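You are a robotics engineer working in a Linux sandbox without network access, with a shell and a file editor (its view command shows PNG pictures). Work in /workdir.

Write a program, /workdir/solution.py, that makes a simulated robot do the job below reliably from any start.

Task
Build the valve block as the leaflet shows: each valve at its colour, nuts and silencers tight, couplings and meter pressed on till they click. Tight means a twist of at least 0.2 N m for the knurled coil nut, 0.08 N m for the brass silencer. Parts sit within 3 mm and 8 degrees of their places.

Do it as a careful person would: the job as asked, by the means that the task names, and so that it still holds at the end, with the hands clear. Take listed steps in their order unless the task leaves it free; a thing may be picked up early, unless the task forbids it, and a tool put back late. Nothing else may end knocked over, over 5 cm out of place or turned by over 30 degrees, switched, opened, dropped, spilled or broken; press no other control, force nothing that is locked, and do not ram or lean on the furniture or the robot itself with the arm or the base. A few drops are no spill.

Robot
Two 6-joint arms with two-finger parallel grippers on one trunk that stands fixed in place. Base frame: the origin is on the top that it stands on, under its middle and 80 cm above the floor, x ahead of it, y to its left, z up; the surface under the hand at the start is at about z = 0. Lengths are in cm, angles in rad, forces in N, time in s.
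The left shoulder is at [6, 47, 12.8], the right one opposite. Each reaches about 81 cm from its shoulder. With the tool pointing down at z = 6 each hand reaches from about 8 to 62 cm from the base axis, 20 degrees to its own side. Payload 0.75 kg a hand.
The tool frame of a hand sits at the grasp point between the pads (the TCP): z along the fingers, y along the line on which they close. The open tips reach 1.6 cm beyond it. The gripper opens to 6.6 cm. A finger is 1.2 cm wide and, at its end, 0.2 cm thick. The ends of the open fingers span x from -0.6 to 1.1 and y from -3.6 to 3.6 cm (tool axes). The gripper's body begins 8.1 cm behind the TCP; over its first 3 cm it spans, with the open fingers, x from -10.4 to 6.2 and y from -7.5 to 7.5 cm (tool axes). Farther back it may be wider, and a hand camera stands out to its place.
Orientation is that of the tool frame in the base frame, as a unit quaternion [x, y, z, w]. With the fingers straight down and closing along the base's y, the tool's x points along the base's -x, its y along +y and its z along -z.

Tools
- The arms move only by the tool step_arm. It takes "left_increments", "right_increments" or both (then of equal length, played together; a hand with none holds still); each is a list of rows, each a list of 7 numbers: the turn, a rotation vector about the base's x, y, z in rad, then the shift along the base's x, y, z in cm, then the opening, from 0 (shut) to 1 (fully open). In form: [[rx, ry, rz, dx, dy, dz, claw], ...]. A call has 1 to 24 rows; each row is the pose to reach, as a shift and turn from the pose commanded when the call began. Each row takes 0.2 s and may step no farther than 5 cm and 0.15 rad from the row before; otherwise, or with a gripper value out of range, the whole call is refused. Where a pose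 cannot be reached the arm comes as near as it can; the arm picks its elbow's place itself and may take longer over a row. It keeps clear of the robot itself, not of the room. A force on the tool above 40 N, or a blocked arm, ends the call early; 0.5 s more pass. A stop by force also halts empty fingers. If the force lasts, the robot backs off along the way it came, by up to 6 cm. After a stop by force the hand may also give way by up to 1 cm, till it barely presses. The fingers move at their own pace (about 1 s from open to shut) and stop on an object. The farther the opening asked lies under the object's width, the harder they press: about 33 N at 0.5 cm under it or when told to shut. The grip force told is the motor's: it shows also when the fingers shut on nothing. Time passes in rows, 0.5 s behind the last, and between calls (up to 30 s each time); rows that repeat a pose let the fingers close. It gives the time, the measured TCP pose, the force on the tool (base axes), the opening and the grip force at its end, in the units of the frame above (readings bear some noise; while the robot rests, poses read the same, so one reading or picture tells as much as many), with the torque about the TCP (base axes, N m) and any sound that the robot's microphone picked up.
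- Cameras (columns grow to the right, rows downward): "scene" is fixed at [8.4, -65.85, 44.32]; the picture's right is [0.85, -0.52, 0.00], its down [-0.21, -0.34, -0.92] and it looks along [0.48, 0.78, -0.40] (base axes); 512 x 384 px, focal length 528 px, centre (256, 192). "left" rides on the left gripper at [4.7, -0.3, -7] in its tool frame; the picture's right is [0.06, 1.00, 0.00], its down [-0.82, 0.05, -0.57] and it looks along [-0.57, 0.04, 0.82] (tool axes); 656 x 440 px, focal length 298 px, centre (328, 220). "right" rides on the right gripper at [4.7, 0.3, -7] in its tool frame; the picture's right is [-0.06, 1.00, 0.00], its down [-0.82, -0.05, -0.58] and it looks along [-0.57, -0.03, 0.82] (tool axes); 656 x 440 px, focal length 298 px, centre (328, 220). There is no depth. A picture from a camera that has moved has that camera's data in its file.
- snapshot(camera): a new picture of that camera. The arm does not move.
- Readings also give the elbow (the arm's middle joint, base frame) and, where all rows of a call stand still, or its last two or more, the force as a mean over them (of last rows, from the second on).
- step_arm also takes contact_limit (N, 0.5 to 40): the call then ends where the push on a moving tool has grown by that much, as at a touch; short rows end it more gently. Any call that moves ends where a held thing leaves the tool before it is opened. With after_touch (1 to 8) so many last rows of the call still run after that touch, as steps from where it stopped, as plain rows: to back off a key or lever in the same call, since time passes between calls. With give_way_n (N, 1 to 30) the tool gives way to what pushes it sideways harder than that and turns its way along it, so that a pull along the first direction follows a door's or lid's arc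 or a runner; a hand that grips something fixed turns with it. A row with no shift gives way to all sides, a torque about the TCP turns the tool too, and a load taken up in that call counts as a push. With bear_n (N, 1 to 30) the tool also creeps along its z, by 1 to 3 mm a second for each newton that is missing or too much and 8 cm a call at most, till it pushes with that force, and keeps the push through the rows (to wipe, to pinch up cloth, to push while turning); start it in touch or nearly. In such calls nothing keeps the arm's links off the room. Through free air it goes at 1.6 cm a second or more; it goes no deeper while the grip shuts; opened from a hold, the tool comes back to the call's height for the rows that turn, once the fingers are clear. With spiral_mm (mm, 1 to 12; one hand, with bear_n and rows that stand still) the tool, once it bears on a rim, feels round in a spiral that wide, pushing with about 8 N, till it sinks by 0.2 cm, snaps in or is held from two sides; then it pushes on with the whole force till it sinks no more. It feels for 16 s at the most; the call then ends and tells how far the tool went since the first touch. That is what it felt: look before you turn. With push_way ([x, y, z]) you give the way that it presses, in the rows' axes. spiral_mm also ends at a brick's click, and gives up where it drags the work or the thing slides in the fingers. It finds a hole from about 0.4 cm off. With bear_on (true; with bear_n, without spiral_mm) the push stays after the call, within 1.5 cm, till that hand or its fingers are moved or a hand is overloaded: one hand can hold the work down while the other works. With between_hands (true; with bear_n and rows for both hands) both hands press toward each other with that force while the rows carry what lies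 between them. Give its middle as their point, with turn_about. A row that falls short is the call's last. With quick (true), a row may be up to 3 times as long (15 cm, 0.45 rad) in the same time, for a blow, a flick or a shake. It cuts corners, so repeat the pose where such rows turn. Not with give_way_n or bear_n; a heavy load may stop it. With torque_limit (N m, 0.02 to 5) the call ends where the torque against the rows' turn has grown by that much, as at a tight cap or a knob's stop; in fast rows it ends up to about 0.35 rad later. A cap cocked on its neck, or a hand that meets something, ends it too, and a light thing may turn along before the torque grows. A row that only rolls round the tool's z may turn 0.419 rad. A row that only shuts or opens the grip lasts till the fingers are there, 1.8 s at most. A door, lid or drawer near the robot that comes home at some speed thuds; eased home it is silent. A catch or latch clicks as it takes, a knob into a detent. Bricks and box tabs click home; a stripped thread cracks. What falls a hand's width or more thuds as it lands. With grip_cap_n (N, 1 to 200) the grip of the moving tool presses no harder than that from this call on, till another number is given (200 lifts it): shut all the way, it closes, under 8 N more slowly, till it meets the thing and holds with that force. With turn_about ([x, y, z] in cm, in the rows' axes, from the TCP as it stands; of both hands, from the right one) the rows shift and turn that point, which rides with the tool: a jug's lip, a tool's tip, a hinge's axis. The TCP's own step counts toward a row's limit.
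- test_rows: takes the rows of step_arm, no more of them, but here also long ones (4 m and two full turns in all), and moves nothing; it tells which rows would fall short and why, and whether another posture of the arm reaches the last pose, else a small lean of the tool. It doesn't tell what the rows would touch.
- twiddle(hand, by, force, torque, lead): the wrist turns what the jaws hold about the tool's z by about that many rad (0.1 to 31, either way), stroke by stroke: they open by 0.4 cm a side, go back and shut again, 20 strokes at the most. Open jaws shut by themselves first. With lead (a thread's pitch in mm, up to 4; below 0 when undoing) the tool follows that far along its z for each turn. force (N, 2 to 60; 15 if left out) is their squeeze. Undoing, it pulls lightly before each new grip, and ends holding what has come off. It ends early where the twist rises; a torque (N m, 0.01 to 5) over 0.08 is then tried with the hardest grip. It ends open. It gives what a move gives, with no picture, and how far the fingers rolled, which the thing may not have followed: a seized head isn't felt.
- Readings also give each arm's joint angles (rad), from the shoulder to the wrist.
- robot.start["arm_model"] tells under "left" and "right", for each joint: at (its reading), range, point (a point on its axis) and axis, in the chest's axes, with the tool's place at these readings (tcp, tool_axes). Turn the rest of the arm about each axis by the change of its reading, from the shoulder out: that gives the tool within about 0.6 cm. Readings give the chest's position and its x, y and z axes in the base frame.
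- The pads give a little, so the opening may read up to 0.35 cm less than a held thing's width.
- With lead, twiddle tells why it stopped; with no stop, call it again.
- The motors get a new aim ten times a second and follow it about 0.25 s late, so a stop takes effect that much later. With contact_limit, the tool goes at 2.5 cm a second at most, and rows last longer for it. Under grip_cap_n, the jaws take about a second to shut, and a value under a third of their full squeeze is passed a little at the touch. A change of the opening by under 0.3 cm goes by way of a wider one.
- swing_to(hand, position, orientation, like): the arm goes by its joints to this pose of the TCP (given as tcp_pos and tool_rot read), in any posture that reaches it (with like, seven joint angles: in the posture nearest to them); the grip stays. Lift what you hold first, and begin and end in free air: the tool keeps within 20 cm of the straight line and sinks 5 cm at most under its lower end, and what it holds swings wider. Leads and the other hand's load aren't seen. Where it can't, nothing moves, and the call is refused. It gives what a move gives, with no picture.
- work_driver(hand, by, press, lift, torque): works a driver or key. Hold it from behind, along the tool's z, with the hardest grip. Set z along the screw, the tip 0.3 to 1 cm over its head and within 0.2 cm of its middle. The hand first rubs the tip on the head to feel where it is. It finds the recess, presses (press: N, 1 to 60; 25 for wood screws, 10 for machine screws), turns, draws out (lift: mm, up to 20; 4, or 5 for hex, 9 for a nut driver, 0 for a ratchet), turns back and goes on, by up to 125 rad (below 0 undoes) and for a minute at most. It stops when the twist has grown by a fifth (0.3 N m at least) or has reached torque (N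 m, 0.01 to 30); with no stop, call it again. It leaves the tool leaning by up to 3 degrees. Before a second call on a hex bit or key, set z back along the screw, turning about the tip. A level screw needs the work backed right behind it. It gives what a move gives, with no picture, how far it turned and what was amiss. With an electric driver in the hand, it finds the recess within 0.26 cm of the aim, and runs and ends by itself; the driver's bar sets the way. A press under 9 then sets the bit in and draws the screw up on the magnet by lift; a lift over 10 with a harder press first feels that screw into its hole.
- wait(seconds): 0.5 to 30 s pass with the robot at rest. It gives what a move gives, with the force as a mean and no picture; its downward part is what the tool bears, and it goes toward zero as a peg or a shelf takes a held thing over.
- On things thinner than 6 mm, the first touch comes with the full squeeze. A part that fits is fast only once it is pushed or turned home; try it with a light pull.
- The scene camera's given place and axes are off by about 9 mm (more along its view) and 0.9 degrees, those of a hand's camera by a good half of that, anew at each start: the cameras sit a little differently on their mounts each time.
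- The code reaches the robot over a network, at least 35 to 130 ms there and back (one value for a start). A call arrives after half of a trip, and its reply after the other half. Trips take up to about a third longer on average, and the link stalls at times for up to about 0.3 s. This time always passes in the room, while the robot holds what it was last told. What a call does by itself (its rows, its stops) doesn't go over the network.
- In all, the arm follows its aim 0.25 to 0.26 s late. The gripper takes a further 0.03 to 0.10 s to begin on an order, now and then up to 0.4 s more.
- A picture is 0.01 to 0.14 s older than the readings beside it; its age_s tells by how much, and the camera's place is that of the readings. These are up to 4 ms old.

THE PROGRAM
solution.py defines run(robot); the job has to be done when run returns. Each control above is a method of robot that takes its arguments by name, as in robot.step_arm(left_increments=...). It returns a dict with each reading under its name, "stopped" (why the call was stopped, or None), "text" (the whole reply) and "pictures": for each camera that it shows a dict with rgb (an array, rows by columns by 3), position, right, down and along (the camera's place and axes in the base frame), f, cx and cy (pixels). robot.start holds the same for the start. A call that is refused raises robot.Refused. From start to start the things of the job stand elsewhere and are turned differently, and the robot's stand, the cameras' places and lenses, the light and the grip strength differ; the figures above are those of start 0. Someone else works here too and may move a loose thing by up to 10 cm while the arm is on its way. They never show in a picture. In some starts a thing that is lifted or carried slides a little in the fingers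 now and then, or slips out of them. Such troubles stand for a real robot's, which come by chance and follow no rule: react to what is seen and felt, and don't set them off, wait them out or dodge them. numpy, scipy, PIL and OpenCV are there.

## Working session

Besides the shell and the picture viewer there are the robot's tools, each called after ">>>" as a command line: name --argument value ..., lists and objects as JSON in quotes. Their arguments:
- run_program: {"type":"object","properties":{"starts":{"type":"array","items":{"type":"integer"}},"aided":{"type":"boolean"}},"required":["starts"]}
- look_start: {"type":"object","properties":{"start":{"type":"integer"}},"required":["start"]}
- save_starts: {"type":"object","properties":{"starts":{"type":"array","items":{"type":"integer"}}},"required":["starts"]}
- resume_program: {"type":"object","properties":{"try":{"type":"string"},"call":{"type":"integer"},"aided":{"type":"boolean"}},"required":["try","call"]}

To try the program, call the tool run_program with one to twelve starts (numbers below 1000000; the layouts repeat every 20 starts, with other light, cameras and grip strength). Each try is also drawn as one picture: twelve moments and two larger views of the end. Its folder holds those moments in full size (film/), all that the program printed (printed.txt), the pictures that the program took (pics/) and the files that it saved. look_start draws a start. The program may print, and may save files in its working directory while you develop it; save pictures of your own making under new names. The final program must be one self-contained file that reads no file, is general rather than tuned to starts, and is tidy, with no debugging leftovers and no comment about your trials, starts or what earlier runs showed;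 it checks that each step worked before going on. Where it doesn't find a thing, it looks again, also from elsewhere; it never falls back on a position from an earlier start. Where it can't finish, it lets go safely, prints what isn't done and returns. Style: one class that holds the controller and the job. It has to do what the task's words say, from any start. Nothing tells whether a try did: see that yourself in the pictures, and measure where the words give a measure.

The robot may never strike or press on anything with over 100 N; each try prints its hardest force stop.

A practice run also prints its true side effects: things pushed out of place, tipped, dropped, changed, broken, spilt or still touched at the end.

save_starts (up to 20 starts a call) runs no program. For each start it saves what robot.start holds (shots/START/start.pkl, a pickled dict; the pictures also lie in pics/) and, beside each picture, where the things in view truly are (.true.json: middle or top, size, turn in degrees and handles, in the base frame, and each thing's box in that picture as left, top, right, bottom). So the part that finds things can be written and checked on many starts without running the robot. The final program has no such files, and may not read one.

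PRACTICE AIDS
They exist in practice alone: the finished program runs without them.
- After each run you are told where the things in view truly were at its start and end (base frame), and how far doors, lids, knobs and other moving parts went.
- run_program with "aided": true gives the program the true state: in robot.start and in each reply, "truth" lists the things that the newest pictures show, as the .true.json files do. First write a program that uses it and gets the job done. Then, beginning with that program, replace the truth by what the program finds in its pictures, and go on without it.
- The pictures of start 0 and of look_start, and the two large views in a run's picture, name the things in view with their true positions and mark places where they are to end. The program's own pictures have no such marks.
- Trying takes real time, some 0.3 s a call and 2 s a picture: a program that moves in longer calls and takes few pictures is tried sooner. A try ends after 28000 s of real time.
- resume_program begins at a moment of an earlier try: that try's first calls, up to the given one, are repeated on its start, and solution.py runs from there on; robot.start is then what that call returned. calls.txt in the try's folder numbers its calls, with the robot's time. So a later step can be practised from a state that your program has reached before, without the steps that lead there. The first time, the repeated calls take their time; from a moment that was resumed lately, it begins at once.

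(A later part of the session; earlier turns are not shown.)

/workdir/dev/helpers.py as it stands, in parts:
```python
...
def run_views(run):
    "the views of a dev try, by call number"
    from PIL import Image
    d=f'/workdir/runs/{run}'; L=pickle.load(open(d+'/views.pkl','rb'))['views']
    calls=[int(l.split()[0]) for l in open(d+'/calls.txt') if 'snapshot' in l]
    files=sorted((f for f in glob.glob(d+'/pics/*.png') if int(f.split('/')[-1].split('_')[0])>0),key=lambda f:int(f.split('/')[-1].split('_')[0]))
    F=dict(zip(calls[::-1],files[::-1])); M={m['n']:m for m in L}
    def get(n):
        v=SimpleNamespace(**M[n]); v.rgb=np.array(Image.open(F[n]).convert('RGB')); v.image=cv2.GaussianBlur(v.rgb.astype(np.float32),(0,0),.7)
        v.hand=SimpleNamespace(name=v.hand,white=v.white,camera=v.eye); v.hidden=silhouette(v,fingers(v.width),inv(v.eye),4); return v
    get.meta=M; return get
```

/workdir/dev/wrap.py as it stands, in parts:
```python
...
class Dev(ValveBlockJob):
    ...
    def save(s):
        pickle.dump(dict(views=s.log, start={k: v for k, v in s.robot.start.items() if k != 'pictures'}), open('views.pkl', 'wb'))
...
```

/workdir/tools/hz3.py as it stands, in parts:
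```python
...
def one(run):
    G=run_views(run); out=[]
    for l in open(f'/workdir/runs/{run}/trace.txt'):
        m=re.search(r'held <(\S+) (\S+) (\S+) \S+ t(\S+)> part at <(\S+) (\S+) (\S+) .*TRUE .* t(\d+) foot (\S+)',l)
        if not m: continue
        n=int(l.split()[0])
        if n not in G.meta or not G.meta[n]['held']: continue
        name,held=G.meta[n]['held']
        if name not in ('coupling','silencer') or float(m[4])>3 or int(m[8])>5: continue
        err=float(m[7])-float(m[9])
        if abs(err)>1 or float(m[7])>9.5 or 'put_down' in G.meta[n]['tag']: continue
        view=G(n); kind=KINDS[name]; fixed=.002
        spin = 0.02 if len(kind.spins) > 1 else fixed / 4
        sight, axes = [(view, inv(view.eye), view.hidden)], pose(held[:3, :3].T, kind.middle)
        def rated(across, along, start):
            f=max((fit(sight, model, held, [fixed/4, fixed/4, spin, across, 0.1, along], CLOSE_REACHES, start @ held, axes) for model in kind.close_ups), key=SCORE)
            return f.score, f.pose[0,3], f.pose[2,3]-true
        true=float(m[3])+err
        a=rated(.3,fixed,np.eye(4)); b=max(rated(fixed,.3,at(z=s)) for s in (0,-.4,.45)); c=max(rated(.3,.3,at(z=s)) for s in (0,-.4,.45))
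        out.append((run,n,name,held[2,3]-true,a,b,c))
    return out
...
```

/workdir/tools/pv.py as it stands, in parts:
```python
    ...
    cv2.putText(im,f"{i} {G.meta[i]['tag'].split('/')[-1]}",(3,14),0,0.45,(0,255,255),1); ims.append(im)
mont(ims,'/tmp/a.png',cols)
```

>>> run_program --starts '[707,717,702,713,704,709,710,712,714,715,716,718]' --aided false

```text
start 707: the program ran to its end; ended at 1377 s after 991 calls; force stops 0; side effects: none; picture: runs/023_start707/film.png
truly, at the start (base frame, cm): valve gasket middle [47.0, 21.0, 3.3], turned -90.0 degrees; blue valve middle [26.2, 12.5, 3.6], turned 173.0 degrees; solenoid coil middle [42.2, -3.9, 3.6], turned -27.0 degrees; valve gasket middle [47.0, 14.5, 3.3], turned -90.0 degrees; yellow valve middle [38.5, 26.3, 3.2], turned -99.0 degrees; solenoid coil middle [56.1, 12.8, 2.7], turned 37.0 degrees; valve gasket middle [47.0, 8.0, 3.3], turned -90.0 degrees; red valve middle [30.6, 22.2, 3.6], turned 2.0 degrees; solenoid coil middle [40.0, -25.1, 3.6], turned -33.0 degrees; knurled coil nut middle [49.2, -21.2, 3.0], turned -131.0 degrees; outlet coupling middle [41.7, -18.6, 3.6], turned 31.0 degrees; knurled coil nut middle [54.2, -26.1, 2.1], turned -132.0 degrees; outlet coupling middle [44.4, -24.4, 3.6], turned -155.0 degrees; knurled coil nut middle [48.2, -33.9, 3.0], turned -59.0 degrees; outlet coupling middle [37.4, -33.3, 3.6], turned -84.0 degrees; brass silencer middle [30.0, -23.6, 3.8], turned 147.0 degrees
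truly, at the end (base frame, cm): valve gasket middle [34.1, 0.4, 4.8], turned -93.0 degrees; blue valve middle [34.2, 0.5, 6.4], turned -93.0 degrees; solenoid coil middle [33.7, -5.5, 9.0], turned -77.0 degrees; valve gasket middle [33.8, -5.5, 4.8], turned -92.0 degrees; yellow valve middle [33.8, -5.5, 6.4], turned -93.0 degrees; solenoid coil middle [34.1, 0.5, 9.0], turned 56.0 degrees; valve gasket middle [33.5, -11.5, 4.8], turned -93.0 degrees; red valve middle [33.5, -11.5, 6.4], turned -92.0 degrees; solenoid coil middle [33.5, -11.5, 9.0], turned -47.0 degrees; knurled coil nut middle [34.0, 0.5, 11.0], turned -142.0 degrees; outlet coupling middle [29.2, -5.3, 6.1], turned 18.0 degrees; knurled coil nut middle [33.8, -5.5, 11.0], turned -166.0 degrees; outlet coupling middle [28.9, -11.3, 6.1], turned -177.0 degrees; knurled coil nut middle [33.5, -11.5, 11.0], turned -100.0 degrees; brass silencer middle [29.1, -17.1, 6.0], turned 138.0 degrees; brass silencer middle [34.3, -17.4, 6.0], turned -17.0 degrees
gasket fitted
gasket fitted
gasket: it isn't between the fingers
gasket fitted
blue valve fitted
red valve fitted
yellow valve fitted
coil fitted
coil fitted
coil fitted
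nut fitted
nut fitted
nut fitted
coupling fitted
coupling fitted
coupling fitted
silencer fitted
silencer: the fingers slide off it
silencer fitted
meter fitted
The valve block is built.

start 717: the program ran to its end; ended at 1335 s after 913 calls; force stops 0; side effects: none; picture: runs/023_start717/film.png
truly, at the start (base frame, cm): valve gasket middle [47.1, 16.0, 3.3], turned -90.0 degrees; blue valve middle [34.8, 8.4, 3.6], turned -180.0 degrees; solenoid coil middle [55.7, -1.1, 2.7], turned 167.0 degrees; valve gasket middle [47.1, 9.5, 3.3], turned -90.0 degrees; yellow valve middle [40.5, 20.7, 3.4], turned -22.0 degrees; solenoid coil middle [44.8, -5.4, 3.6], turned -97.0 degrees; valve gasket middle [47.1, 3.0, 3.3], turned -90.0 degrees; red valve middle [27.7, 12.4, 3.6], turned 48.0 degrees; solenoid coil middle [52.5, -31.8, 2.7], turned -81.0 degrees; knurled coil nut middle [44.6, -19.0, 3.0], turned -55.0 degrees; outlet coupling middle [36.5, -28.6, 3.6], turned -94.0 degrees; knurled coil nut middle [46.7, -31.6, 3.0], turned -91.0 degrees; outlet coupling middle [42.6, -30.7, 3.6], turned -40.0 degrees; knurled coil nut middle [46.5, -36.5, 3.0], turned -90.0 degrees; outlet coupling middle [37.1, -37.8, 3.6], turned 109.0 degrees; brass silencer middle [28.2, -28.6, 3.8], turned 60.0 degrees
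truly, at the end (base frame, cm): valve gasket middle [31.1, -12.5, 4.8], turned -95.0 degrees; blue valve middle [31.5, -6.5, 6.4], turned -94.0 degrees; solenoid coil middle [31.1, -12.5, 9.0], turned 152.0 degrees; valve gasket middle [30.7, -18.4, 4.8], turned -95.0 degrees; yellow valve middle [31.1, -12.5, 6.4], turned -94.0 degrees; solenoid coil middle [30.6, -18.5, 9.0], turned -116.0 degrees; valve gasket middle [31.6, -6.5, 4.8], turned -95.0 degrees; red valve middle [30.7, -18.5, 6.4], turned -94.0 degrees; solenoid coil middle [31.6, -6.5, 9.0], turned -101.0 degrees; knurled coil nut middle [31.1, -12.5, 11.0], turned -99.0 degrees; outlet coupling middle [26.1, -18.1, 6.1], turned -118.0 degrees; knurled coil nut middle [30.7, -18.5, 11.0], turned -137.0 degrees; outlet coupling middle [26.5, -12.1, 6.1], turned -61.0 degrees; knurled coil nut middle [31.5, -6.5, 11.0], turned -148.0 degrees; outlet coupling middle [26.9, -6.1, 6.1], turned 91.0 degrees; brass silencer middle [26.2, -23.9, 6.0], turned -5.0 degrees
gasket fitted
gasket fitted
gasket fitted
blue valve fitted
red valve fitted
yellow valve fitted
coil fitted
coil fitted
coil fitted
nut fitted
nut fitted
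nut fitted
coupling fitted
coupling fitted
coupling fitted
silencer: it isn't home
silencer fitted
silencer: it isn't home
silencer fitted
meter fitted
The valve block is built.

start 702: the program ran to its end; ended at 1303 s after 879 calls; force stops 0; side effects: none; picture: runs/023_start702/film.png
truly, at the start (base frame, cm): valve gasket middle [47.1, 21.0, 3.3], turned -90.0 degrees; blue valve middle [30.8, 15.3, 3.6], turned 176.0 degrees; solenoid coil middle [25.4, 4.8, 3.6], turned 180.0 degrees; valve gasket middle [47.1, 14.5, 3.3], turned -90.0 degrees; yellow valve middle [37.0, 25.9, 3.4], turned -161.0 degrees; solenoid coil middle [28.2, -29.2, 3.6], turned 53.0 degrees; valve gasket middle [47.1, 8.0, 3.3], turned -90.0 degrees; red valve middle [25.9, 17.2, 3.6], turned 178.0 degrees; solenoid coil middle [53.1, -14.7, 2.8], turned 92.0 degrees; knurled coil nut middle [44.3, -14.7, 3.0], turned -115.0 degrees; outlet coupling middle [40.0, -22.5, 3.6], turned -90.0 degrees; knurled coil nut middle [42.7, -26.4, 3.0], turned -35.0 degrees; outlet coupling middle [36.4, -24.4, 3.6], turned -160.0 degrees; knurled coil nut middle [44.5, -31.7, 3.0], turned -176.0 degrees; outlet coupling middle [35.7, -33.2, 3.6], turned -59.0 degrees; brass silencer middle [26.8, -24.0, 3.8], turned 127.0 degrees
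truly, at the end (base frame, cm): valve gasket middle [33.3, 1.0, 4.8], turned -88.0 degrees; blue valve middle [33.3, 1.0, 6.4], turned -88.0 degrees; solenoid coil middle [33.3, 1.0, 9.0], turned -162.0 degrees; valve gasket middle [33.6, -5.0, 4.8], turned -88.0 degrees; yellow valve middle [33.6, -5.0, 6.4], turned -88.0 degrees; solenoid coil middle [33.7, -11.0, 9.0], turned 42.0 degrees; valve gasket middle [33.8, -11.0, 4.8], turned -88.0 degrees; red valve middle [33.8, -11.0, 6.4], turned -88.0 degrees; solenoid coil middle [33.5, -5.0, 9.0], turned 109.0 degrees; knurled coil nut middle [33.3, 1.0, 11.0], turned -116.0 degrees; outlet coupling middle [28.9, -5.2, 6.1], turned -106.0 degrees; knurled coil nut middle [33.5, -5.0, 11.0], turned -51.0 degrees; outlet coupling middle [29.2, -11.2, 6.1], turned -169.0 degrees; knurled coil nut middle [33.8, -11.0, 11.0], turned 149.0 degrees; outlet coupling middle [28.7, 0.8, 6.1], turned -62.0 degrees; brass silencer middle [35.1, -16.7, 6.0], turned 110.0 degrees
gasket fitted
gasket fitted
gasket fitted
blue valve fitted
red valve fitted
yellow valve fitted
coil fitted
coil fitted
coil fitted
nut fitted
nut fitted
nut fitted
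coupling fitted
coupling fitted
coupling fitted
silencer fitted
silencer: it isn't to be seen on its peg
silencer fitted
meter fitted
The valve block is built.

start 713: the program ran to its end; ended at 1633 s after 1150 calls; force stops 0; side effects: none; picture: runs/023_start713/film.png
truly, at the start (base frame, cm): valve gasket middle [42.1, 26.0, 3.3], turned -90.0 degrees; blue valve middle [27.4, 19.0, 3.6], turned 167.0 degrees; solenoid coil middle [49.2, 31.8, 2.7], turned -75.0 degrees; valve gasket middle [42.1, 19.5, 3.3], turned -90.0 degrees; yellow valve middle [32.8, 25.1, 3.6], turned -116.0 degrees; solenoid coil middle [39.1, 31.7, 3.1], turned 151.0 degrees; valve gasket middle [42.1, 13.0, 3.3], turned -90.0 degrees; red valve middle [20.4, 25.3, 3.6], turned 179.0 degrees; solenoid coil middle [49.6, -8.3, 2.7], turned -159.0 degrees; knurled coil nut middle [49.4, -15.1, 2.1], turned -176.0 degrees; outlet coupling middle [41.4, -13.7, 3.6], turned -163.0 degrees; knurled coil nut middle [49.1, -21.6, 2.1], turned -21.0 degrees; outlet coupling middle [34.6, -21.3, 3.6], turned 127.0 degrees; knurled coil nut middle [47.0, -26.4, 2.7], turned 94.0 degrees; outlet coupling middle [32.3, -25.3, 3.6], turned -173.0 degrees; brass silencer middle [25.7, -17.0, 3.8], turned 79.0 degrees
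truly, at the end (base frame, cm): valve gasket middle [29.2, 6.5, 4.8], turned -92.0 degrees; blue valve middle [29.2, 6.5, 6.4], turned -91.0 degrees; solenoid coil middle [29.1, 0.5, 9.0], turned -63.0 degrees; valve gasket middle [29.1, 0.4, 4.8], turned -91.0 degrees; yellow valve middle [29.1, 0.5, 6.4], turned -91.0 degrees; solenoid coil middle [29.1, 6.5, 9.0], turned -134.0 degrees; valve gasket middle [29.1, -5.5, 4.8], turned -89.0 degrees; red valve middle [29.1, -5.6, 6.4], turned -90.0 degrees; solenoid coil middle [29.0, -5.6, 9.0], turned 179.0 degrees; knurled coil nut middle [29.1, 6.5, 11.0], turned 160.0 degrees; outlet coupling middle [24.5, 6.5, 6.2], turned -158.0 degrees; knurled coil nut middle [29.1, 0.5, 11.0], turned -54.0 degrees; outlet coupling middle [24.5, 0.5, 6.2], turned 111.0 degrees; knurled coil nut middle [29.1, -5.5, 11.0], turned 103.0 degrees; outlet coupling middle [24.5, -5.5, 6.1], turned 177.0 degrees; brass silencer middle [24.9, -11.3, 6.0], turned 68.0 degrees
gasket fitted
gasket fitted
gasket fitted
blue valve fitted
red valve fitted
yellow valve fitted
coil fitted
coil fitted
coil fitted
nut fitted
nut fitted
nut fitted
coupling fitted
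coupling fitted
coupling fitted
silencer: it isn't to be seen on its peg
silencer fitted
silencer: it slipped out of the fingers
silencer: it slipped out of the fingers
silencer fitted
meter fitted
The valve block is built.

start 704: the program ran to its end; ended at 1371 s after 944 calls; force stops 0; side effects: none; picture: runs/023_start704/film.png
truly, at the start (base frame, cm): valve gasket middle [47.1, 16.0, 3.3], turned -90.0 degrees; blue valve middle [31.7, 9.5, 3.6], turned -123.0 degrees; solenoid coil middle [55.4, -19.6, 2.7], turned -60.0 degrees; valve gasket middle [47.1, 9.5, 3.3], turned -90.0 degrees; yellow valve middle [41.0, 20.8, 3.4], turned -9.0 degrees; solenoid coil middle [54.2, 11.9, 2.7], turned -140.0 degrees; valve gasket middle [47.1, 3.0, 3.3], turned -90.0 degrees; red valve middle [25.1, 14.8, 3.6], turned 117.0 degrees; solenoid coil middle [52.7, -31.0, 2.7], turned -177.0 degrees; knurled coil nut middle [48.3, -24.8, 3.0], turned -177.0 degrees; outlet coupling middle [41.1, -25.9, 3.6], turned 87.0 degrees; knurled coil nut middle [46.5, -30.5, 3.0], turned -90.0 degrees; outlet coupling middle [38.1, -30.8, 3.6], turned -148.0 degrees; knurled coil nut middle [48.1, -38.0, 3.0], turned -172.0 degrees; outlet coupling middle [40.0, -37.1, 3.6], turned -90.0 degrees; brass silencer middle [26.8, -33.6, 3.8], turned 126.0 degrees
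truly, at the end (base frame, cm): valve gasket middle [33.0, -11.1, 4.8], turned -91.0 degrees; blue valve middle [33.1, -5.0, 6.4], turned -92.0 degrees; solenoid coil middle [32.8, -17.0, 9.0], turned -77.0 degrees; valve gasket middle [32.9, -17.1, 4.8], turned -91.0 degrees; yellow valve middle [33.0, -11.0, 6.4], turned -91.0 degrees; solenoid coil middle [32.9, -11.0, 9.0], turned -158.0 degrees; valve gasket middle [33.1, -5.0, 4.8], turned -92.0 degrees; red valve middle [32.8, -17.0, 6.4], turned -91.0 degrees; solenoid coil middle [33.1, -5.0, 9.0], turned 163.0 degrees; knurled coil nut middle [33.0, -11.0, 11.0], turned 143.0 degrees; outlet coupling middle [28.4, -10.9, 6.1], turned 61.0 degrees; knurled coil nut middle [32.8, -17.0, 11.0], turned -136.0 degrees; outlet coupling middle [28.2, -16.9, 6.1], turned -164.0 degrees; knurled coil nut middle [33.1, -5.0, 11.0], turned -174.0 degrees; outlet coupling middle [28.5, -4.9, 6.1], turned -103.0 degrees; brass silencer middle [33.8, -22.9, 6.0], turned 101.0 degrees
gasket fitted
gasket fitted
gasket fitted
blue valve fitted
red valve fitted
yellow valve fitted
coil fitted
coil fitted
coil fitted
nut fitted
nut fitted
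nut fitted
coupling fitted
coupling fitted
coupling fitted
silencer fitted
silencer: it isn't home
silencer fitted
meter fitted
The valve block is built.

start 709: the program ran to its end; ended at 1157 s after 909 calls; force stops 0; side effects: none; picture: runs/023_start709/film.png
truly, at the start (base frame, cm): valve gasket middle [42.1, 26.0, 3.3], turned -90.0 degrees; blue valve middle [29.2, 22.4, 3.6], turned 127.0 degrees; solenoid coil middle [51.8, -3.9, 2.7], turned 2.0 degrees; valve gasket middle [42.1, 19.5, 3.3], turned -90.0 degrees; yellow valve middle [36.1, 32.8, 2.7], turned -155.0 degrees; solenoid coil middle [45.2, 2.0, 3.6], turned 57.0 degrees; valve gasket middle [42.1, 13.0, 3.3], turned -90.0 degrees; red valve middle [20.7, 27.9, 3.6], turned -161.0 degrees; solenoid coil middle [50.9, -26.2, 2.7], turned -126.0 degrees; knurled coil nut middle [43.2, -17.4, 3.0], turned -58.0 degrees; outlet coupling middle [38.1, -11.5, 3.6], turned -57.0 degrees; knurled coil nut middle [43.9, -22.3, 3.0], turned 159.0 degrees; outlet coupling middle [31.2, -20.6, 3.6], turned 120.0 degrees; knurled coil nut middle [39.6, -27.9, 3.0], turned 90.0 degrees; outlet coupling middle [35.0, -27.1, 3.6], turned -90.0 degrees; brass silencer middle [24.2, -22.2, 3.8], turned -109.0 degrees
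truly, at the end (base frame, cm): valve gasket middle [30.1, 6.2, 4.8], turned -89.0 degrees; blue valve middle [30.1, 6.2, 6.4], turned -91.0 degrees; valve gasket middle [30.1, 0.2, 4.8], turned -90.0 degrees; yellow valve middle [30.2, 0.2, 6.4], turned -90.0 degrees; solenoid coil middle [30.1, 6.2, 9.0], turned 74.0 degrees; valve gasket middle [30.2, -5.8, 4.8], turned -89.0 degrees; red valve middle [30.1, -5.7, 6.4], turned -90.0 degrees; solenoid coil middle [30.1, -5.8, 9.0], turned -138.0 degrees; knurled coil nut middle [43.2, -17.2, 3.0], turned -58.0 degrees; outlet coupling middle [38.2, -11.3, 3.6], turned -57.0 degrees; knurled coil nut middle [43.9, -22.1, 3.0], turned 159.0 degrees; outlet coupling middle [31.2, -20.4, 3.6], turned 120.0 degrees; knurled coil nut middle [39.6, -27.7, 3.0], turned 90.0 degrees; outlet coupling middle [35.0, -26.9, 3.6], turned -90.0 degrees; brass silencer middle [24.2, -22.0, 3.8], turned -109.0 degrees; brass silencer middle [25.5, -28.2, 3.8], turned 92.0 degrees
gasket fitted
gasket: it isn't between the fingers
gasket fitted
gasket fitted
blue valve: it slipped out of the fingers
blue valve fitted
red valve fitted
yellow valve fitted
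coil fitted
coil fitted
coil: it slipped out of the fingers
coil: it isn't in sight
coil: it isn't in sight
coil: it isn't in sight
coil: it isn't in sight
coil: it isn't in sight
coil: it isn't in sight
coil: it isn't in sight
coil: it isn't in sight
coil: it isn't in sight
Not done: coil, nut, nut, nut, coupling, coupling, coupling, silencer, silencer, meter

start 710: the program ran to its end; ended at 1500 s after 971 calls; force stops 0; side effects: none; picture: runs/023_start710/film.png
truly, at the start (base frame, cm): valve gasket middle [47.0, 16.0, 3.3], turned -90.0 degrees; blue valve middle [27.9, 8.6, 3.6], turned 160.0 degrees; solenoid coil middle [52.1, -2.5, 2.7], turned -149.0 degrees; valve gasket middle [47.0, 9.5, 3.3], turned -90.0 degrees; yellow valve middle [37.9, 22.8, 2.7], turned 28.0 degrees; solenoid coil middle [55.1, -28.1, 2.7], turned -93.0 degrees; valve gasket middle [47.0, 3.0, 3.3], turned -90.0 degrees; red valve middle [29.9, 17.2, 3.6], turned -146.0 degrees; solenoid coil middle [25.5, -0.4, 3.6], turned -107.0 degrees; knurled coil nut middle [52.4, -16.2, 2.7], turned -95.0 degrees; outlet coupling middle [41.8, -21.6, 3.6], turned 38.0 degrees; knurled coil nut middle [52.0, -23.7, 2.7], turned 94.0 degrees; outlet coupling middle [42.0, -32.5, 3.6], turned -14.0 degrees; knurled coil nut middle [54.1, -35.4, 2.1], turned 149.0 degrees; outlet coupling middle [40.0, -37.1, 3.6], turned -90.0 degrees; brass silencer middle [36.1, -30.7, 3.8], turned -30.0 degrees
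truly, at the end (base frame, cm): valve gasket middle [32.9, -11.3, 4.8], turned -90.0 degrees; blue valve middle [32.7, -5.3, 6.4], turned -89.0 degrees; solenoid coil middle [32.7, -11.4, 9.0], turned -171.0 degrees; valve gasket middle [32.9, -17.3, 4.8], turned -89.0 degrees; yellow valve middle [32.8, -11.3, 6.4], turned -89.0 degrees; solenoid coil middle [32.8, -17.4, 9.0], turned -114.0 degrees; valve gasket middle [32.7, -5.3, 4.8], turned -90.0 degrees; red valve middle [32.9, -17.3, 6.4], turned -89.0 degrees; solenoid coil middle [32.7, -5.3, 9.0], turned -128.0 degrees; knurled coil nut middle [32.8, -11.3, 11.0], turned -95.0 degrees; outlet coupling middle [28.2, -11.4, 6.2], turned 23.0 degrees; knurled coil nut middle [32.9, -17.3, 11.0], turned 149.0 degrees; outlet coupling middle [28.3, -17.4, 6.1], turned -20.0 degrees; knurled coil nut middle [32.7, -5.3, 11.0], turned 115.0 degrees; outlet coupling middle [28.1, -5.4, 6.1], turned -109.0 degrees; brass silencer middle [28.8, -23.2, 6.0], turned -60.0 degrees
gasket fitted
gasket fitted
gasket fitted
blue valve fitted
red valve fitted
yellow valve fitted
coil fitted
coil fitted
coil fitted
nut fitted
nut fitted
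nut fitted
coupling fitted
coupling fitted
coupling fitted
silencer fitted
silencer fitted
meter fitted
The valve block is built.

start 712: the program ran to its end; ended at 1837 s after 1287 calls; force stops 0; side effects: none; picture: runs/023_start712/film.png
truly, at the start (base frame, cm): valve gasket middle [37.1, 21.0, 3.3], turned -90.0 degrees; blue valve middle [16.3, 15.2, 3.6], turned 60.0 degrees; solenoid coil middle [45.2, 12.7, 2.7], turned -100.0 degrees; valve gasket middle [37.1, 14.5, 3.3], turned -90.0 degrees; yellow valve middle [29.5, 28.7, 2.7], turned 68.0 degrees; solenoid coil middle [47.0, -6.4, 2.7], turned -136.0 degrees; valve gasket middle [37.1, 8.0, 3.3], turned -90.0 degrees; red valve middle [22.6, 20.5, 3.6], turned -90.0 degrees; solenoid coil middle [15.7, -22.8, 3.6], turned 10.0 degrees; knurled coil nut middle [42.0, -20.9, 2.1], turned -132.0 degrees; outlet coupling middle [32.0, -15.6, 3.6], turned -139.0 degrees; knurled coil nut middle [36.5, -25.5, 3.0], turned -90.0 degrees; outlet coupling middle [30.0, -27.3, 3.6], turned -90.0 degrees; knurled coil nut middle [41.3, -33.0, 2.5], turned -57.0 degrees; outlet coupling middle [31.3, -33.0, 3.6], turned -31.0 degrees; brass silencer middle [26.9, -23.1, 3.8], turned 99.0 degrees
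truly, at the end (base frame, cm): valve gasket middle [24.6, 1.1, 4.8], turned -92.0 degrees; blue valve middle [24.6, 1.2, 6.4], turned -92.0 degrees; solenoid coil middle [24.4, -4.9, 9.0], turned -129.0 degrees; valve gasket middle [24.5, -4.9, 4.8], turned -92.0 degrees; yellow valve middle [24.5, -4.9, 6.4], turned -92.0 degrees; solenoid coil middle [24.3, -10.9, 9.0], turned -163.0 degrees; valve gasket middle [24.4, -10.9, 4.8], turned -92.0 degrees; red valve middle [24.3, -10.9, 6.4], turned -92.0 degrees; solenoid coil middle [24.6, 1.1, 9.0], turned -9.0 degrees; knurled coil nut middle [24.4, -4.9, 11.0], turned -160.0 degrees; outlet coupling middle [19.8, -4.8, 6.1], turned -159.0 degrees; knurled coil nut middle [24.6, 1.1, 11.0], turned -128.0 degrees; outlet coupling middle [19.7, -10.8, 6.1], turned -111.0 degrees; knurled coil nut middle [24.3, -10.9, 11.0], turned -73.0 degrees; outlet coupling middle [20.0, 1.2, 6.2], turned -47.0 degrees; brass silencer middle [20.0, -16.6, 6.0], turned 79.0 degrees
gasket fitted
gasket fitted
gasket fitted
blue valve fitted
red valve fitted
yellow valve fitted
coil fitted
coil fitted
coil fitted
nut fitted
nut fitted
nut fitted
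coupling fitted
coupling fitted
coupling fitted
silencer fitted
silencer: it slipped out of the fingers
silencer: it slipped out of the fingers
silencer: it slipped out of the fingers
silencer: it slipped out of the fingers
silencer: the fingers slide off it
silencer: it slipped out of the fingers
silencer: it slipped out of the fingers
silencer: it slipped out of the fingers
silencer fitted
meter fitted
The valve block is built.

start 714: the program ran to its end; ended at 1390 s after 1040 calls; force stops 0; side effects: none; picture: runs/023_start714/film.png
truly, at the start (base frame, cm): valve gasket middle [37.1, 21.0, 3.3], turned -90.0 degrees; blue valve middle [15.3, 16.2, 3.6], turned -35.0 degrees; solenoid coil middle [42.0, -7.7, 2.7], turned 75.0 degrees; valve gasket middle [37.1, 14.5, 3.3], turned -90.0 degrees; yellow valve middle [30.9, 26.4, 3.3], turned -116.0 degrees; solenoid coil middle [25.9, -33.5, 3.6], turned 116.0 degrees; valve gasket middle [37.1, 8.0, 3.3], turned -90.0 degrees; red valve middle [27.4, 19.4, 3.6], turned -18.0 degrees; solenoid coil middle [36.6, -7.2, 3.6], turned 174.0 degrees; knurled coil nut middle [36.5, -19.5, 3.0], turned -90.0 degrees; outlet coupling middle [31.6, -20.8, 3.6], turned -135.0 degrees; knurled coil nut middle [36.5, -25.5, 3.0], turned -90.0 degrees; outlet coupling middle [32.4, -25.8, 3.6], turned 158.0 degrees; knurled coil nut middle [41.8, -30.2, 2.1], turned -23.0 degrees; outlet coupling middle [30.0, -32.1, 3.6], turned -90.0 degrees; brass silencer middle [17.1, -26.7, 3.8], turned 156.0 degrees
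truly, at the end (base frame, cm): valve gasket middle [24.4, 0.4, 4.8], turned -92.0 degrees; blue valve middle [24.4, 0.5, 6.4], turned -93.0 degrees; solenoid coil middle [24.2, -5.5, 9.0], turned 55.0 degrees; valve gasket middle [24.2, -5.5, 4.8], turned -93.0 degrees; yellow valve middle [24.2, -5.5, 6.4], turned -95.0 degrees; solenoid coil middle [24.3, 0.4, 9.0], turned 95.0 degrees; valve gasket middle [24.0, -11.5, 4.8], turned -91.0 degrees; red valve middle [23.9, -11.5, 6.4], turned -92.0 degrees; solenoid coil middle [23.9, -11.6, 9.0], turned 157.0 degrees; knurled coil nut middle [24.1, -5.5, 11.0], turned -127.0 degrees; outlet coupling middle [19.5, -5.4, 6.2], turned -161.0 degrees; knurled coil nut middle [24.4, 0.5, 11.0], turned -128.0 degrees; outlet coupling middle [19.3, -11.4, 6.1], turned 155.0 degrees; knurled coil nut middle [23.9, -11.5, 11.0], turned -45.0 degrees; outlet coupling middle [19.8, 0.6, 6.1], turned -113.0 degrees; brass silencer middle [19.7, -17.2, 6.0], turned 145.0 degrees
gasket fitted
gasket fitted
gasket fitted
blue valve fitted
red valve fitted
yellow valve fitted
coil fitted
coil: it isn't between the fingers
coil fitted
coil fitted
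nut fitted
nut fitted
nut fitted
coupling fitted
coupling fitted
coupling fitted
silencer: the fingers slide off it
silencer: it slipped out of the fingers
silencer fitted
silencer fitted
meter fitted
The valve block is built.

start 715: the program ran to its end; ended at 1367 s after 979 calls; force stops 0; side effects: none; picture: runs/023_start715/film.png
truly, at the start (base frame, cm): valve gasket middle [47.0, 31.0, 3.3], turned -90.0 degrees; blue valve middle [26.3, 24.4, 3.6], turned -173.0 degrees; solenoid coil middle [52.4, 19.9, 2.7], turned 126.0 degrees; valve gasket middle [47.0, 24.5, 3.3], turned -90.0 degrees; yellow valve middle [38.8, 39.0, 2.7], turned -49.0 degrees; solenoid coil middle [27.9, -17.3, 3.6], turned 179.0 degrees; valve gasket middle [47.0, 18.0, 3.3], turned -90.0 degrees; red valve middle [29.9, 33.4, 3.6], turned -21.0 degrees; solenoid coil middle [51.7, 9.6, 3.2], turned 16.0 degrees; knurled coil nut middle [51.3, -11.2, 2.5], turned -22.0 degrees; outlet coupling middle [36.7, -11.6, 3.6], turned -91.0 degrees; knurled coil nut middle [44.7, -13.8, 3.0], turned -74.0 degrees; outlet coupling middle [40.0, -17.3, 3.6], turned -90.0 degrees; knurled coil nut middle [46.5, -21.5, 3.0], turned -90.0 degrees; outlet coupling middle [40.0, -22.1, 3.6], turned -90.0 degrees; brass silencer middle [34.8, -15.9, 3.8], turned -179.0 degrees
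truly, at the end (base frame, cm): valve gasket middle [34.4, 11.6, 4.8], turned -92.0 degrees; blue valve middle [34.4, 11.6, 6.4], turned -91.0 degrees; solenoid coil middle [34.3, 11.6, 9.0], turned 138.0 degrees; valve gasket middle [34.3, 5.5, 4.8], turned -91.0 degrees; yellow valve middle [34.3, 5.6, 6.4], turned -91.0 degrees; solenoid coil middle [34.1, -0.4, 9.0], turned 159.0 degrees; valve gasket middle [34.2, -0.4, 4.8], turned -91.0 degrees; red valve middle [34.2, -0.5, 6.4], turned -91.0 degrees; solenoid coil middle [34.2, 5.5, 9.0], turned 35.0 degrees; knurled coil nut middle [34.2, 5.6, 11.0], turned 8.0 degrees; outlet coupling middle [29.8, 11.7, 6.1], turned -141.0 degrees; knurled coil nut middle [34.3, 11.6, 11.0], turned -96.0 degrees; outlet coupling middle [29.6, 5.7, 6.1], turned -111.0 degrees; knurled coil nut middle [34.1, -0.4, 11.0], turned -128.0 degrees; outlet coupling middle [29.5, -0.3, 6.1], turned -113.0 degrees; brass silencer middle [29.9, -6.1, 6.0], turned 168.0 degrees
gasket fitted
gasket: it isn't home
gasket fitted
gasket fitted
blue valve: it isn't between the fingers
blue valve fitted
red valve: it slipped out of the fingers
red valve fitted
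yellow valve fitted
coil fitted
coil fitted
coil fitted
nut fitted
nut fitted
nut fitted
coupling fitted
coupling fitted
coupling fitted
silencer fitted
silencer fitted
meter fitted
The valve block is built.

start 716: the program ran to its end; ended at 1336 s after 944 calls; force stops 0; side effects: none; picture: runs/023_start716/film.png
truly, at the start (base frame, cm): valve gasket middle [47.1, 26.0, 3.3], turned -90.0 degrees; blue valve middle [26.4, 22.3, 3.6], turned 98.0 degrees; solenoid coil middle [56.7, 12.5, 2.7], turned 102.0 degrees; valve gasket middle [47.1, 19.5, 3.3], turned -90.0 degrees; yellow valve middle [40.1, 25.5, 3.6], turned -90.0 degrees; solenoid coil middle [41.1, 11.3, 3.6], turned 16.0 degrees; valve gasket middle [47.1, 13.0, 3.3], turned -90.0 degrees; red valve middle [32.6, 25.5, 3.6], turned -90.0 degrees; solenoid coil middle [25.7, 10.9, 3.6], turned 76.0 degrees; knurled coil nut middle [48.6, -9.6, 3.0], turned -139.0 degrees; outlet coupling middle [42.4, -18.5, 3.6], turned -16.0 degrees; knurled coil nut middle [48.7, -14.4, 3.0], turned 0.0 degrees; outlet coupling middle [37.0, -20.8, 3.6], turned 58.0 degrees; knurled coil nut middle [44.4, -27.9, 3.0], turned -150.0 degrees; outlet coupling middle [40.0, -27.1, 3.6], turned -90.0 degrees; brass silencer middle [28.2, -17.6, 3.8], turned -24.0 degrees
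truly, at the end (base frame, cm): valve gasket middle [34.1, 6.6, 4.8], turned -92.0 degrees; blue valve middle [34.1, 6.6, 6.4], turned -92.0 degrees; solenoid coil middle [33.9, 0.6, 9.0], turned 116.0 degrees; valve gasket middle [33.9, 0.6, 4.8], turned -90.0 degrees; yellow valve middle [33.9, 0.6, 6.4], turned -92.0 degrees; solenoid coil middle [33.8, -5.4, 9.0], turned -16.0 degrees; valve gasket middle [33.8, -5.4, 4.8], turned -90.0 degrees; red valve middle [33.8, -5.4, 6.4], turned -91.0 degrees; solenoid coil middle [34.0, 6.6, 9.0], turned 88.0 degrees; knurled coil nut middle [34.0, 6.6, 11.0], turned 168.0 degrees; outlet coupling middle [29.3, 0.7, 6.1], turned -30.0 degrees; knurled coil nut middle [33.9, 0.6, 11.0], turned -22.0 degrees; outlet coupling middle [29.4, 6.7, 6.1], turned 40.0 degrees; knurled coil nut middle [33.8, -5.4, 11.0], turned 165.0 degrees; outlet coupling middle [29.2, -5.3, 6.1], turned -109.0 degrees; brass silencer middle [29.6, -11.1, 6.0], turned -41.0 degrees
gasket fitted
gasket fitted
gasket fitted
blue valve fitted
red valve fitted
yellow valve fitted
coil fitted
coil fitted
coil fitted
nut fitted
nut fitted
nut fitted
coupling fitted
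coupling fitted
coupling fitted
silencer fitted
silencer fitted
meter fitted
The valve block is built.

start 718: the program ran to its end; ended at 1446 s after 1027 calls; force stops 0; side effects: none; picture: runs/023_start718/film.png
truly, at the start (base frame, cm): valve gasket middle [47.1, 31.0, 3.3], turned -90.0 degrees; blue valve middle [30.0, 23.6, 3.6], turned 177.0 degrees; solenoid coil middle [55.9, -0.7, 2.7], turned 89.0 degrees; valve gasket middle [47.1, 24.5, 3.3], turned -90.0 degrees; yellow valve middle [40.1, 30.5, 3.6], turned -90.0 degrees; solenoid coil middle [56.7, -7.4, 2.7], turned -106.0 degrees; valve gasket middle [47.1, 18.0, 3.3], turned -90.0 degrees; red valve middle [29.6, 28.8, 3.6], turned -94.0 degrees; solenoid coil middle [56.1, -23.8, 2.7], turned 133.0 degrees; knurled coil nut middle [52.8, -12.8, 2.1], turned 175.0 degrees; outlet coupling middle [44.7, -11.7, 3.6], turned -77.0 degrees; knurled coil nut middle [46.5, -15.5, 3.0], turned -90.0 degrees; outlet coupling middle [41.7, -15.1, 3.6], turned -49.0 degrees; knurled coil nut middle [50.0, -20.5, 3.0], turned 3.0 degrees; outlet coupling middle [40.0, -22.1, 3.6], turned -90.0 degrees; brass silencer middle [34.5, -16.5, 3.8], turned -112.0 degrees
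truly, at the end (base frame, cm): valve gasket middle [33.9, 10.8, 4.8], turned -92.0 degrees; blue valve middle [33.9, 10.8, 6.4], turned -92.0 degrees; solenoid coil middle [33.8, 10.7, 9.0], turned 88.0 degrees; valve gasket middle [33.7, 4.8, 4.8], turned -93.0 degrees; yellow valve middle [33.7, 4.8, 6.4], turned -92.0 degrees; solenoid coil middle [33.6, 4.8, 9.0], turned -105.0 degrees; red valve middle [33.5, -1.2, 6.4], turned -92.0 degrees; solenoid coil middle [33.5, -1.2, 9.0], turned 109.0 degrees; knurled coil nut middle [33.7, 4.8, 11.0], turned 140.0 degrees; outlet coupling middle [29.2, 10.9, 6.1], turned -94.0 degrees; knurled coil nut middle [33.8, 10.8, 11.0], turned -54.0 degrees; outlet coupling middle [29.1, 4.9, 6.1], turned -70.0 degrees; knurled coil nut middle [33.5, -1.2, 11.0], turned -32.0 degrees; outlet coupling middle [28.9, -1.1, 6.1], turned -112.0 degrees; brass silencer middle [29.2, -6.9, 6.0], turned -116.0 degrees; brass silencer middle [34.4, -7.0, 6.0], turned -59.0 degrees
gasket fitted
gasket: it isn't between the fingers
gasket fitted
gasket fitted
blue valve fitted
red valve fitted
yellow valve fitted
coil fitted
coil fitted
coil fitted
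nut fitted
nut fitted
nut fitted
coupling fitted
coupling fitted
coupling fitted
silencer fitted
silencer: it isn't home
silencer fitted
meter fitted
The valve block is built.
```

```bash
cd /workdir && md5sum solution.py && ls runs/023_start712 runs/023_start712/film && head -5 runs/023_start712/calls.txt && tail -3 runs/023_start712/calls.txt && ls runs/023_start712/pics | wc -l
```

```text
3e86ca7ac342d8beecf59a2fcef5a7df  solution.py
runs/023_start712:
calls.txt
film
film.png
pics
printed.txt
solution.py

runs/023_start712/film:
00_0s.png
01_49s.png
02_115s.png
03_175s.png
04_274s.png
05_425s.png
06_650s.png
07_848s.png
08_1048s.png
09_1224s.png
10_1507s.png
11_1837s.png
1 2.2 s step_arm
2 5.8 s step_arm
3 5.9 s snapshot
4 7.5 s step_arm
5 7.6 s snapshot
1285 1833.8 s step_arm
1286 1833.8 s snapshot
1287 1837.0 s step_arm
592
```

View /workdir/runs/023_start709/film.png

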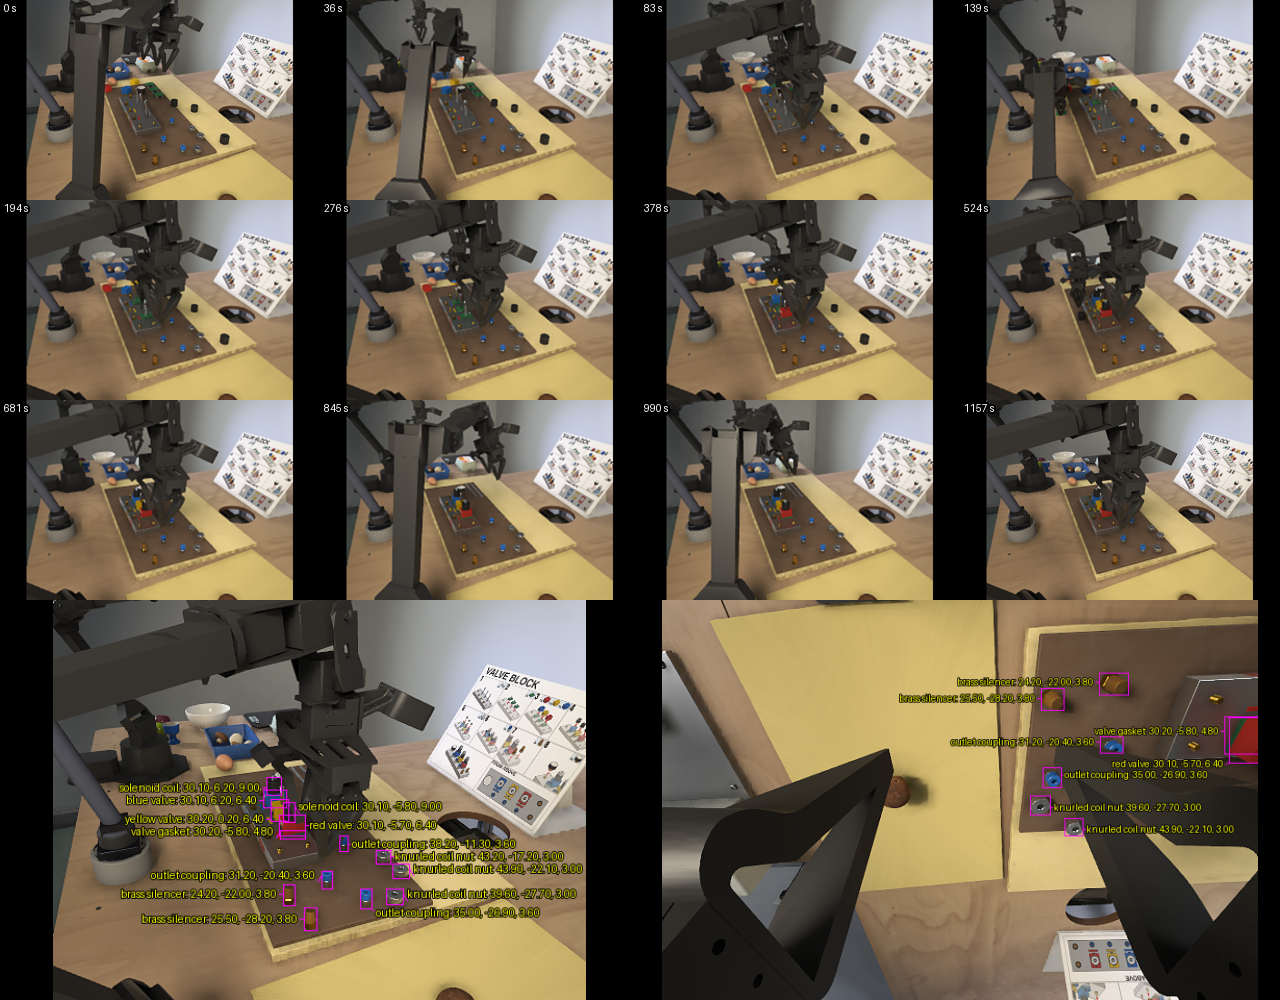

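```bash
cd /workdir && cat > tools/pc.py <<'E'
"montage of a plain try's pictures between two calls: pc.py RUN from to [cols] [scale] [crop] [step]"
import sys,glob,numpy as np,cv2
from PIL import Image
run=sys.argv[1]; a,b=map(int,sys.argv[2:4]); cols=int(sys.argv[4]) if len(sys.argv)>4 else 4; sc=float(sys.argv[5]) if len(sys.argv)>5 else .5
crop=tuple(map(int,sys.argv[6].split(','))) if len(sys.argv)>6 and sys.argv[6]!='-' else None; step=int(sys.argv[7]) if len(sys.argv)>7 else 1
d=f'/workdir/runs/{run}'
calls=[(int(l.split()[0]),l.split()[1]) for l in open(d+'/calls.txt') if 'snapshot' in l]
files=sorted((f for f in glob.glob(d+'/pics/*.png') if int(f.split('/')[-1].split('_')[0])>0),key=lambda f:int(f.split('/')[-1].split('_')[0]))
F=[(c,f) for c,f in zip(calls[::-1],files[::-1]) if a<=c[0]<=b][::-1][::step]
T=[]
for (n,t),f in F:
    im=np.array(Image.open(f).convert('RGB'))
    if crop: im=im[crop[1]:crop[3],crop[0]:crop[2]]
    im=cv2.resize((255*(im/255.)**.75).astype(np.uint8),None,fx=sc,fy=sc,interpolation=cv2.INTER_AREA if sc<1 else cv2.INTER_CUBIC)
    cv2.putText(im,f'{n} {t}s {f.split("_")[-1][0]}',(3,13),0,.45,(255,255,0),1); T.append(im)
while len(T)%cols: T.append(T[0]*0)
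Image.fromarray(np.vstack([np.hstack(T[i:i+cols]) for i in range(0,len(T),cols)])).save('/tmp/a.png'); print(len(F))
E
awk '$2>480 && $2<560' runs/023_start709/calls.txt | tr '\n' ';' | cut -c1-1500; ls runs/023_start709/pics | head -8; python tools/pc.py 023_start709 350 400 4 .5
```

```text
368 480.6 s step_arm;369 480.6 s snapshot;370 482.8 s step_arm;371 482.8 s snapshot;372 486.0 s step_arm;373 486.1 s snapshot;374 487.6 s step_arm;375 487.7 s snapshot;376 489.3 s step_arm;377 491.5 s step_arm;378 491.5 s snapshot;379 494.8 s step_arm;380 494.8 s snapshot;381 497.0 s step_arm;382 498.0 s step_arm;383 499.3 s step_arm;384 500.3 s step_arm;385 501.2 s step_arm;386 501.3 s snapshot;387 502.5 s step_arm;388 504.3 s step_arm;389 507.7 s step_arm;390 507.8 s snapshot;391 509.8 s step_arm;392 510.8 s step_arm;393 511.7 s step_arm;394 512.9 s step_arm;395 514.2 s step_arm;396 516.4 s step_arm;397 520.2 s step_arm;398 523.8 s step_arm;399 523.9 s snapshot;400 527.9 s step_arm;401 531.2 s step_arm;402 531.3 s snapshot;403 535.0 s step_arm;404 538.6 s step_arm;405 538.7 s snapshot;406 542.9 s step_arm;407 546.2 s step_arm;408 547.4 s step_arm;409 548.4 s step_arm;410 549.3 s step_arm;411 550.7 s step_arm;412 551.7 s step_arm;413 551.7 s snapshot;414 552.9 s step_arm;415 554.7 s step_arm;416 556.9 s step_arm;
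000_left.json
000_left.png
000_right.json
000_right.png
000_scene.json
000_scene.png
004_left.json
004_left.png
14
```

View /tmp/a.png

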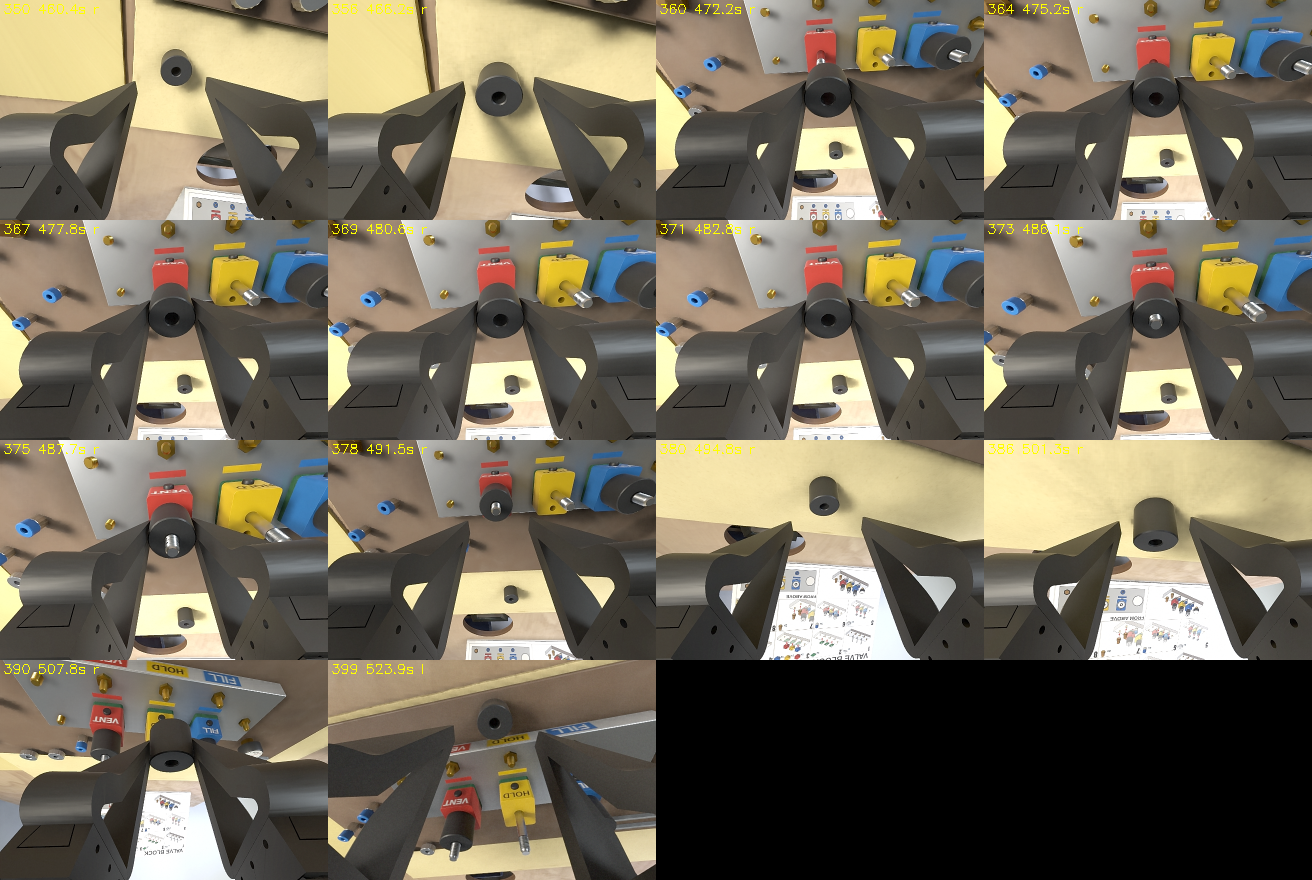

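```bash
cd /workdir && python tools/pc.py 023_start709 399 445 4 .5;  awk '$1>412 && $1<424' runs/023_start709/calls.txt | tr '\n' ';'
```

```text
17
413 551.7 s snapshot;414 552.9 s step_arm;415 554.7 s step_arm;416 556.9 s step_arm;417 560.0 s step_arm;418 563.0 s step_arm;419 563.1 s snapshot;420 564.0 s step_arm;421 564.0 s snapshot;422 567.3 s step_arm;423 567.3 s snapshot;
```

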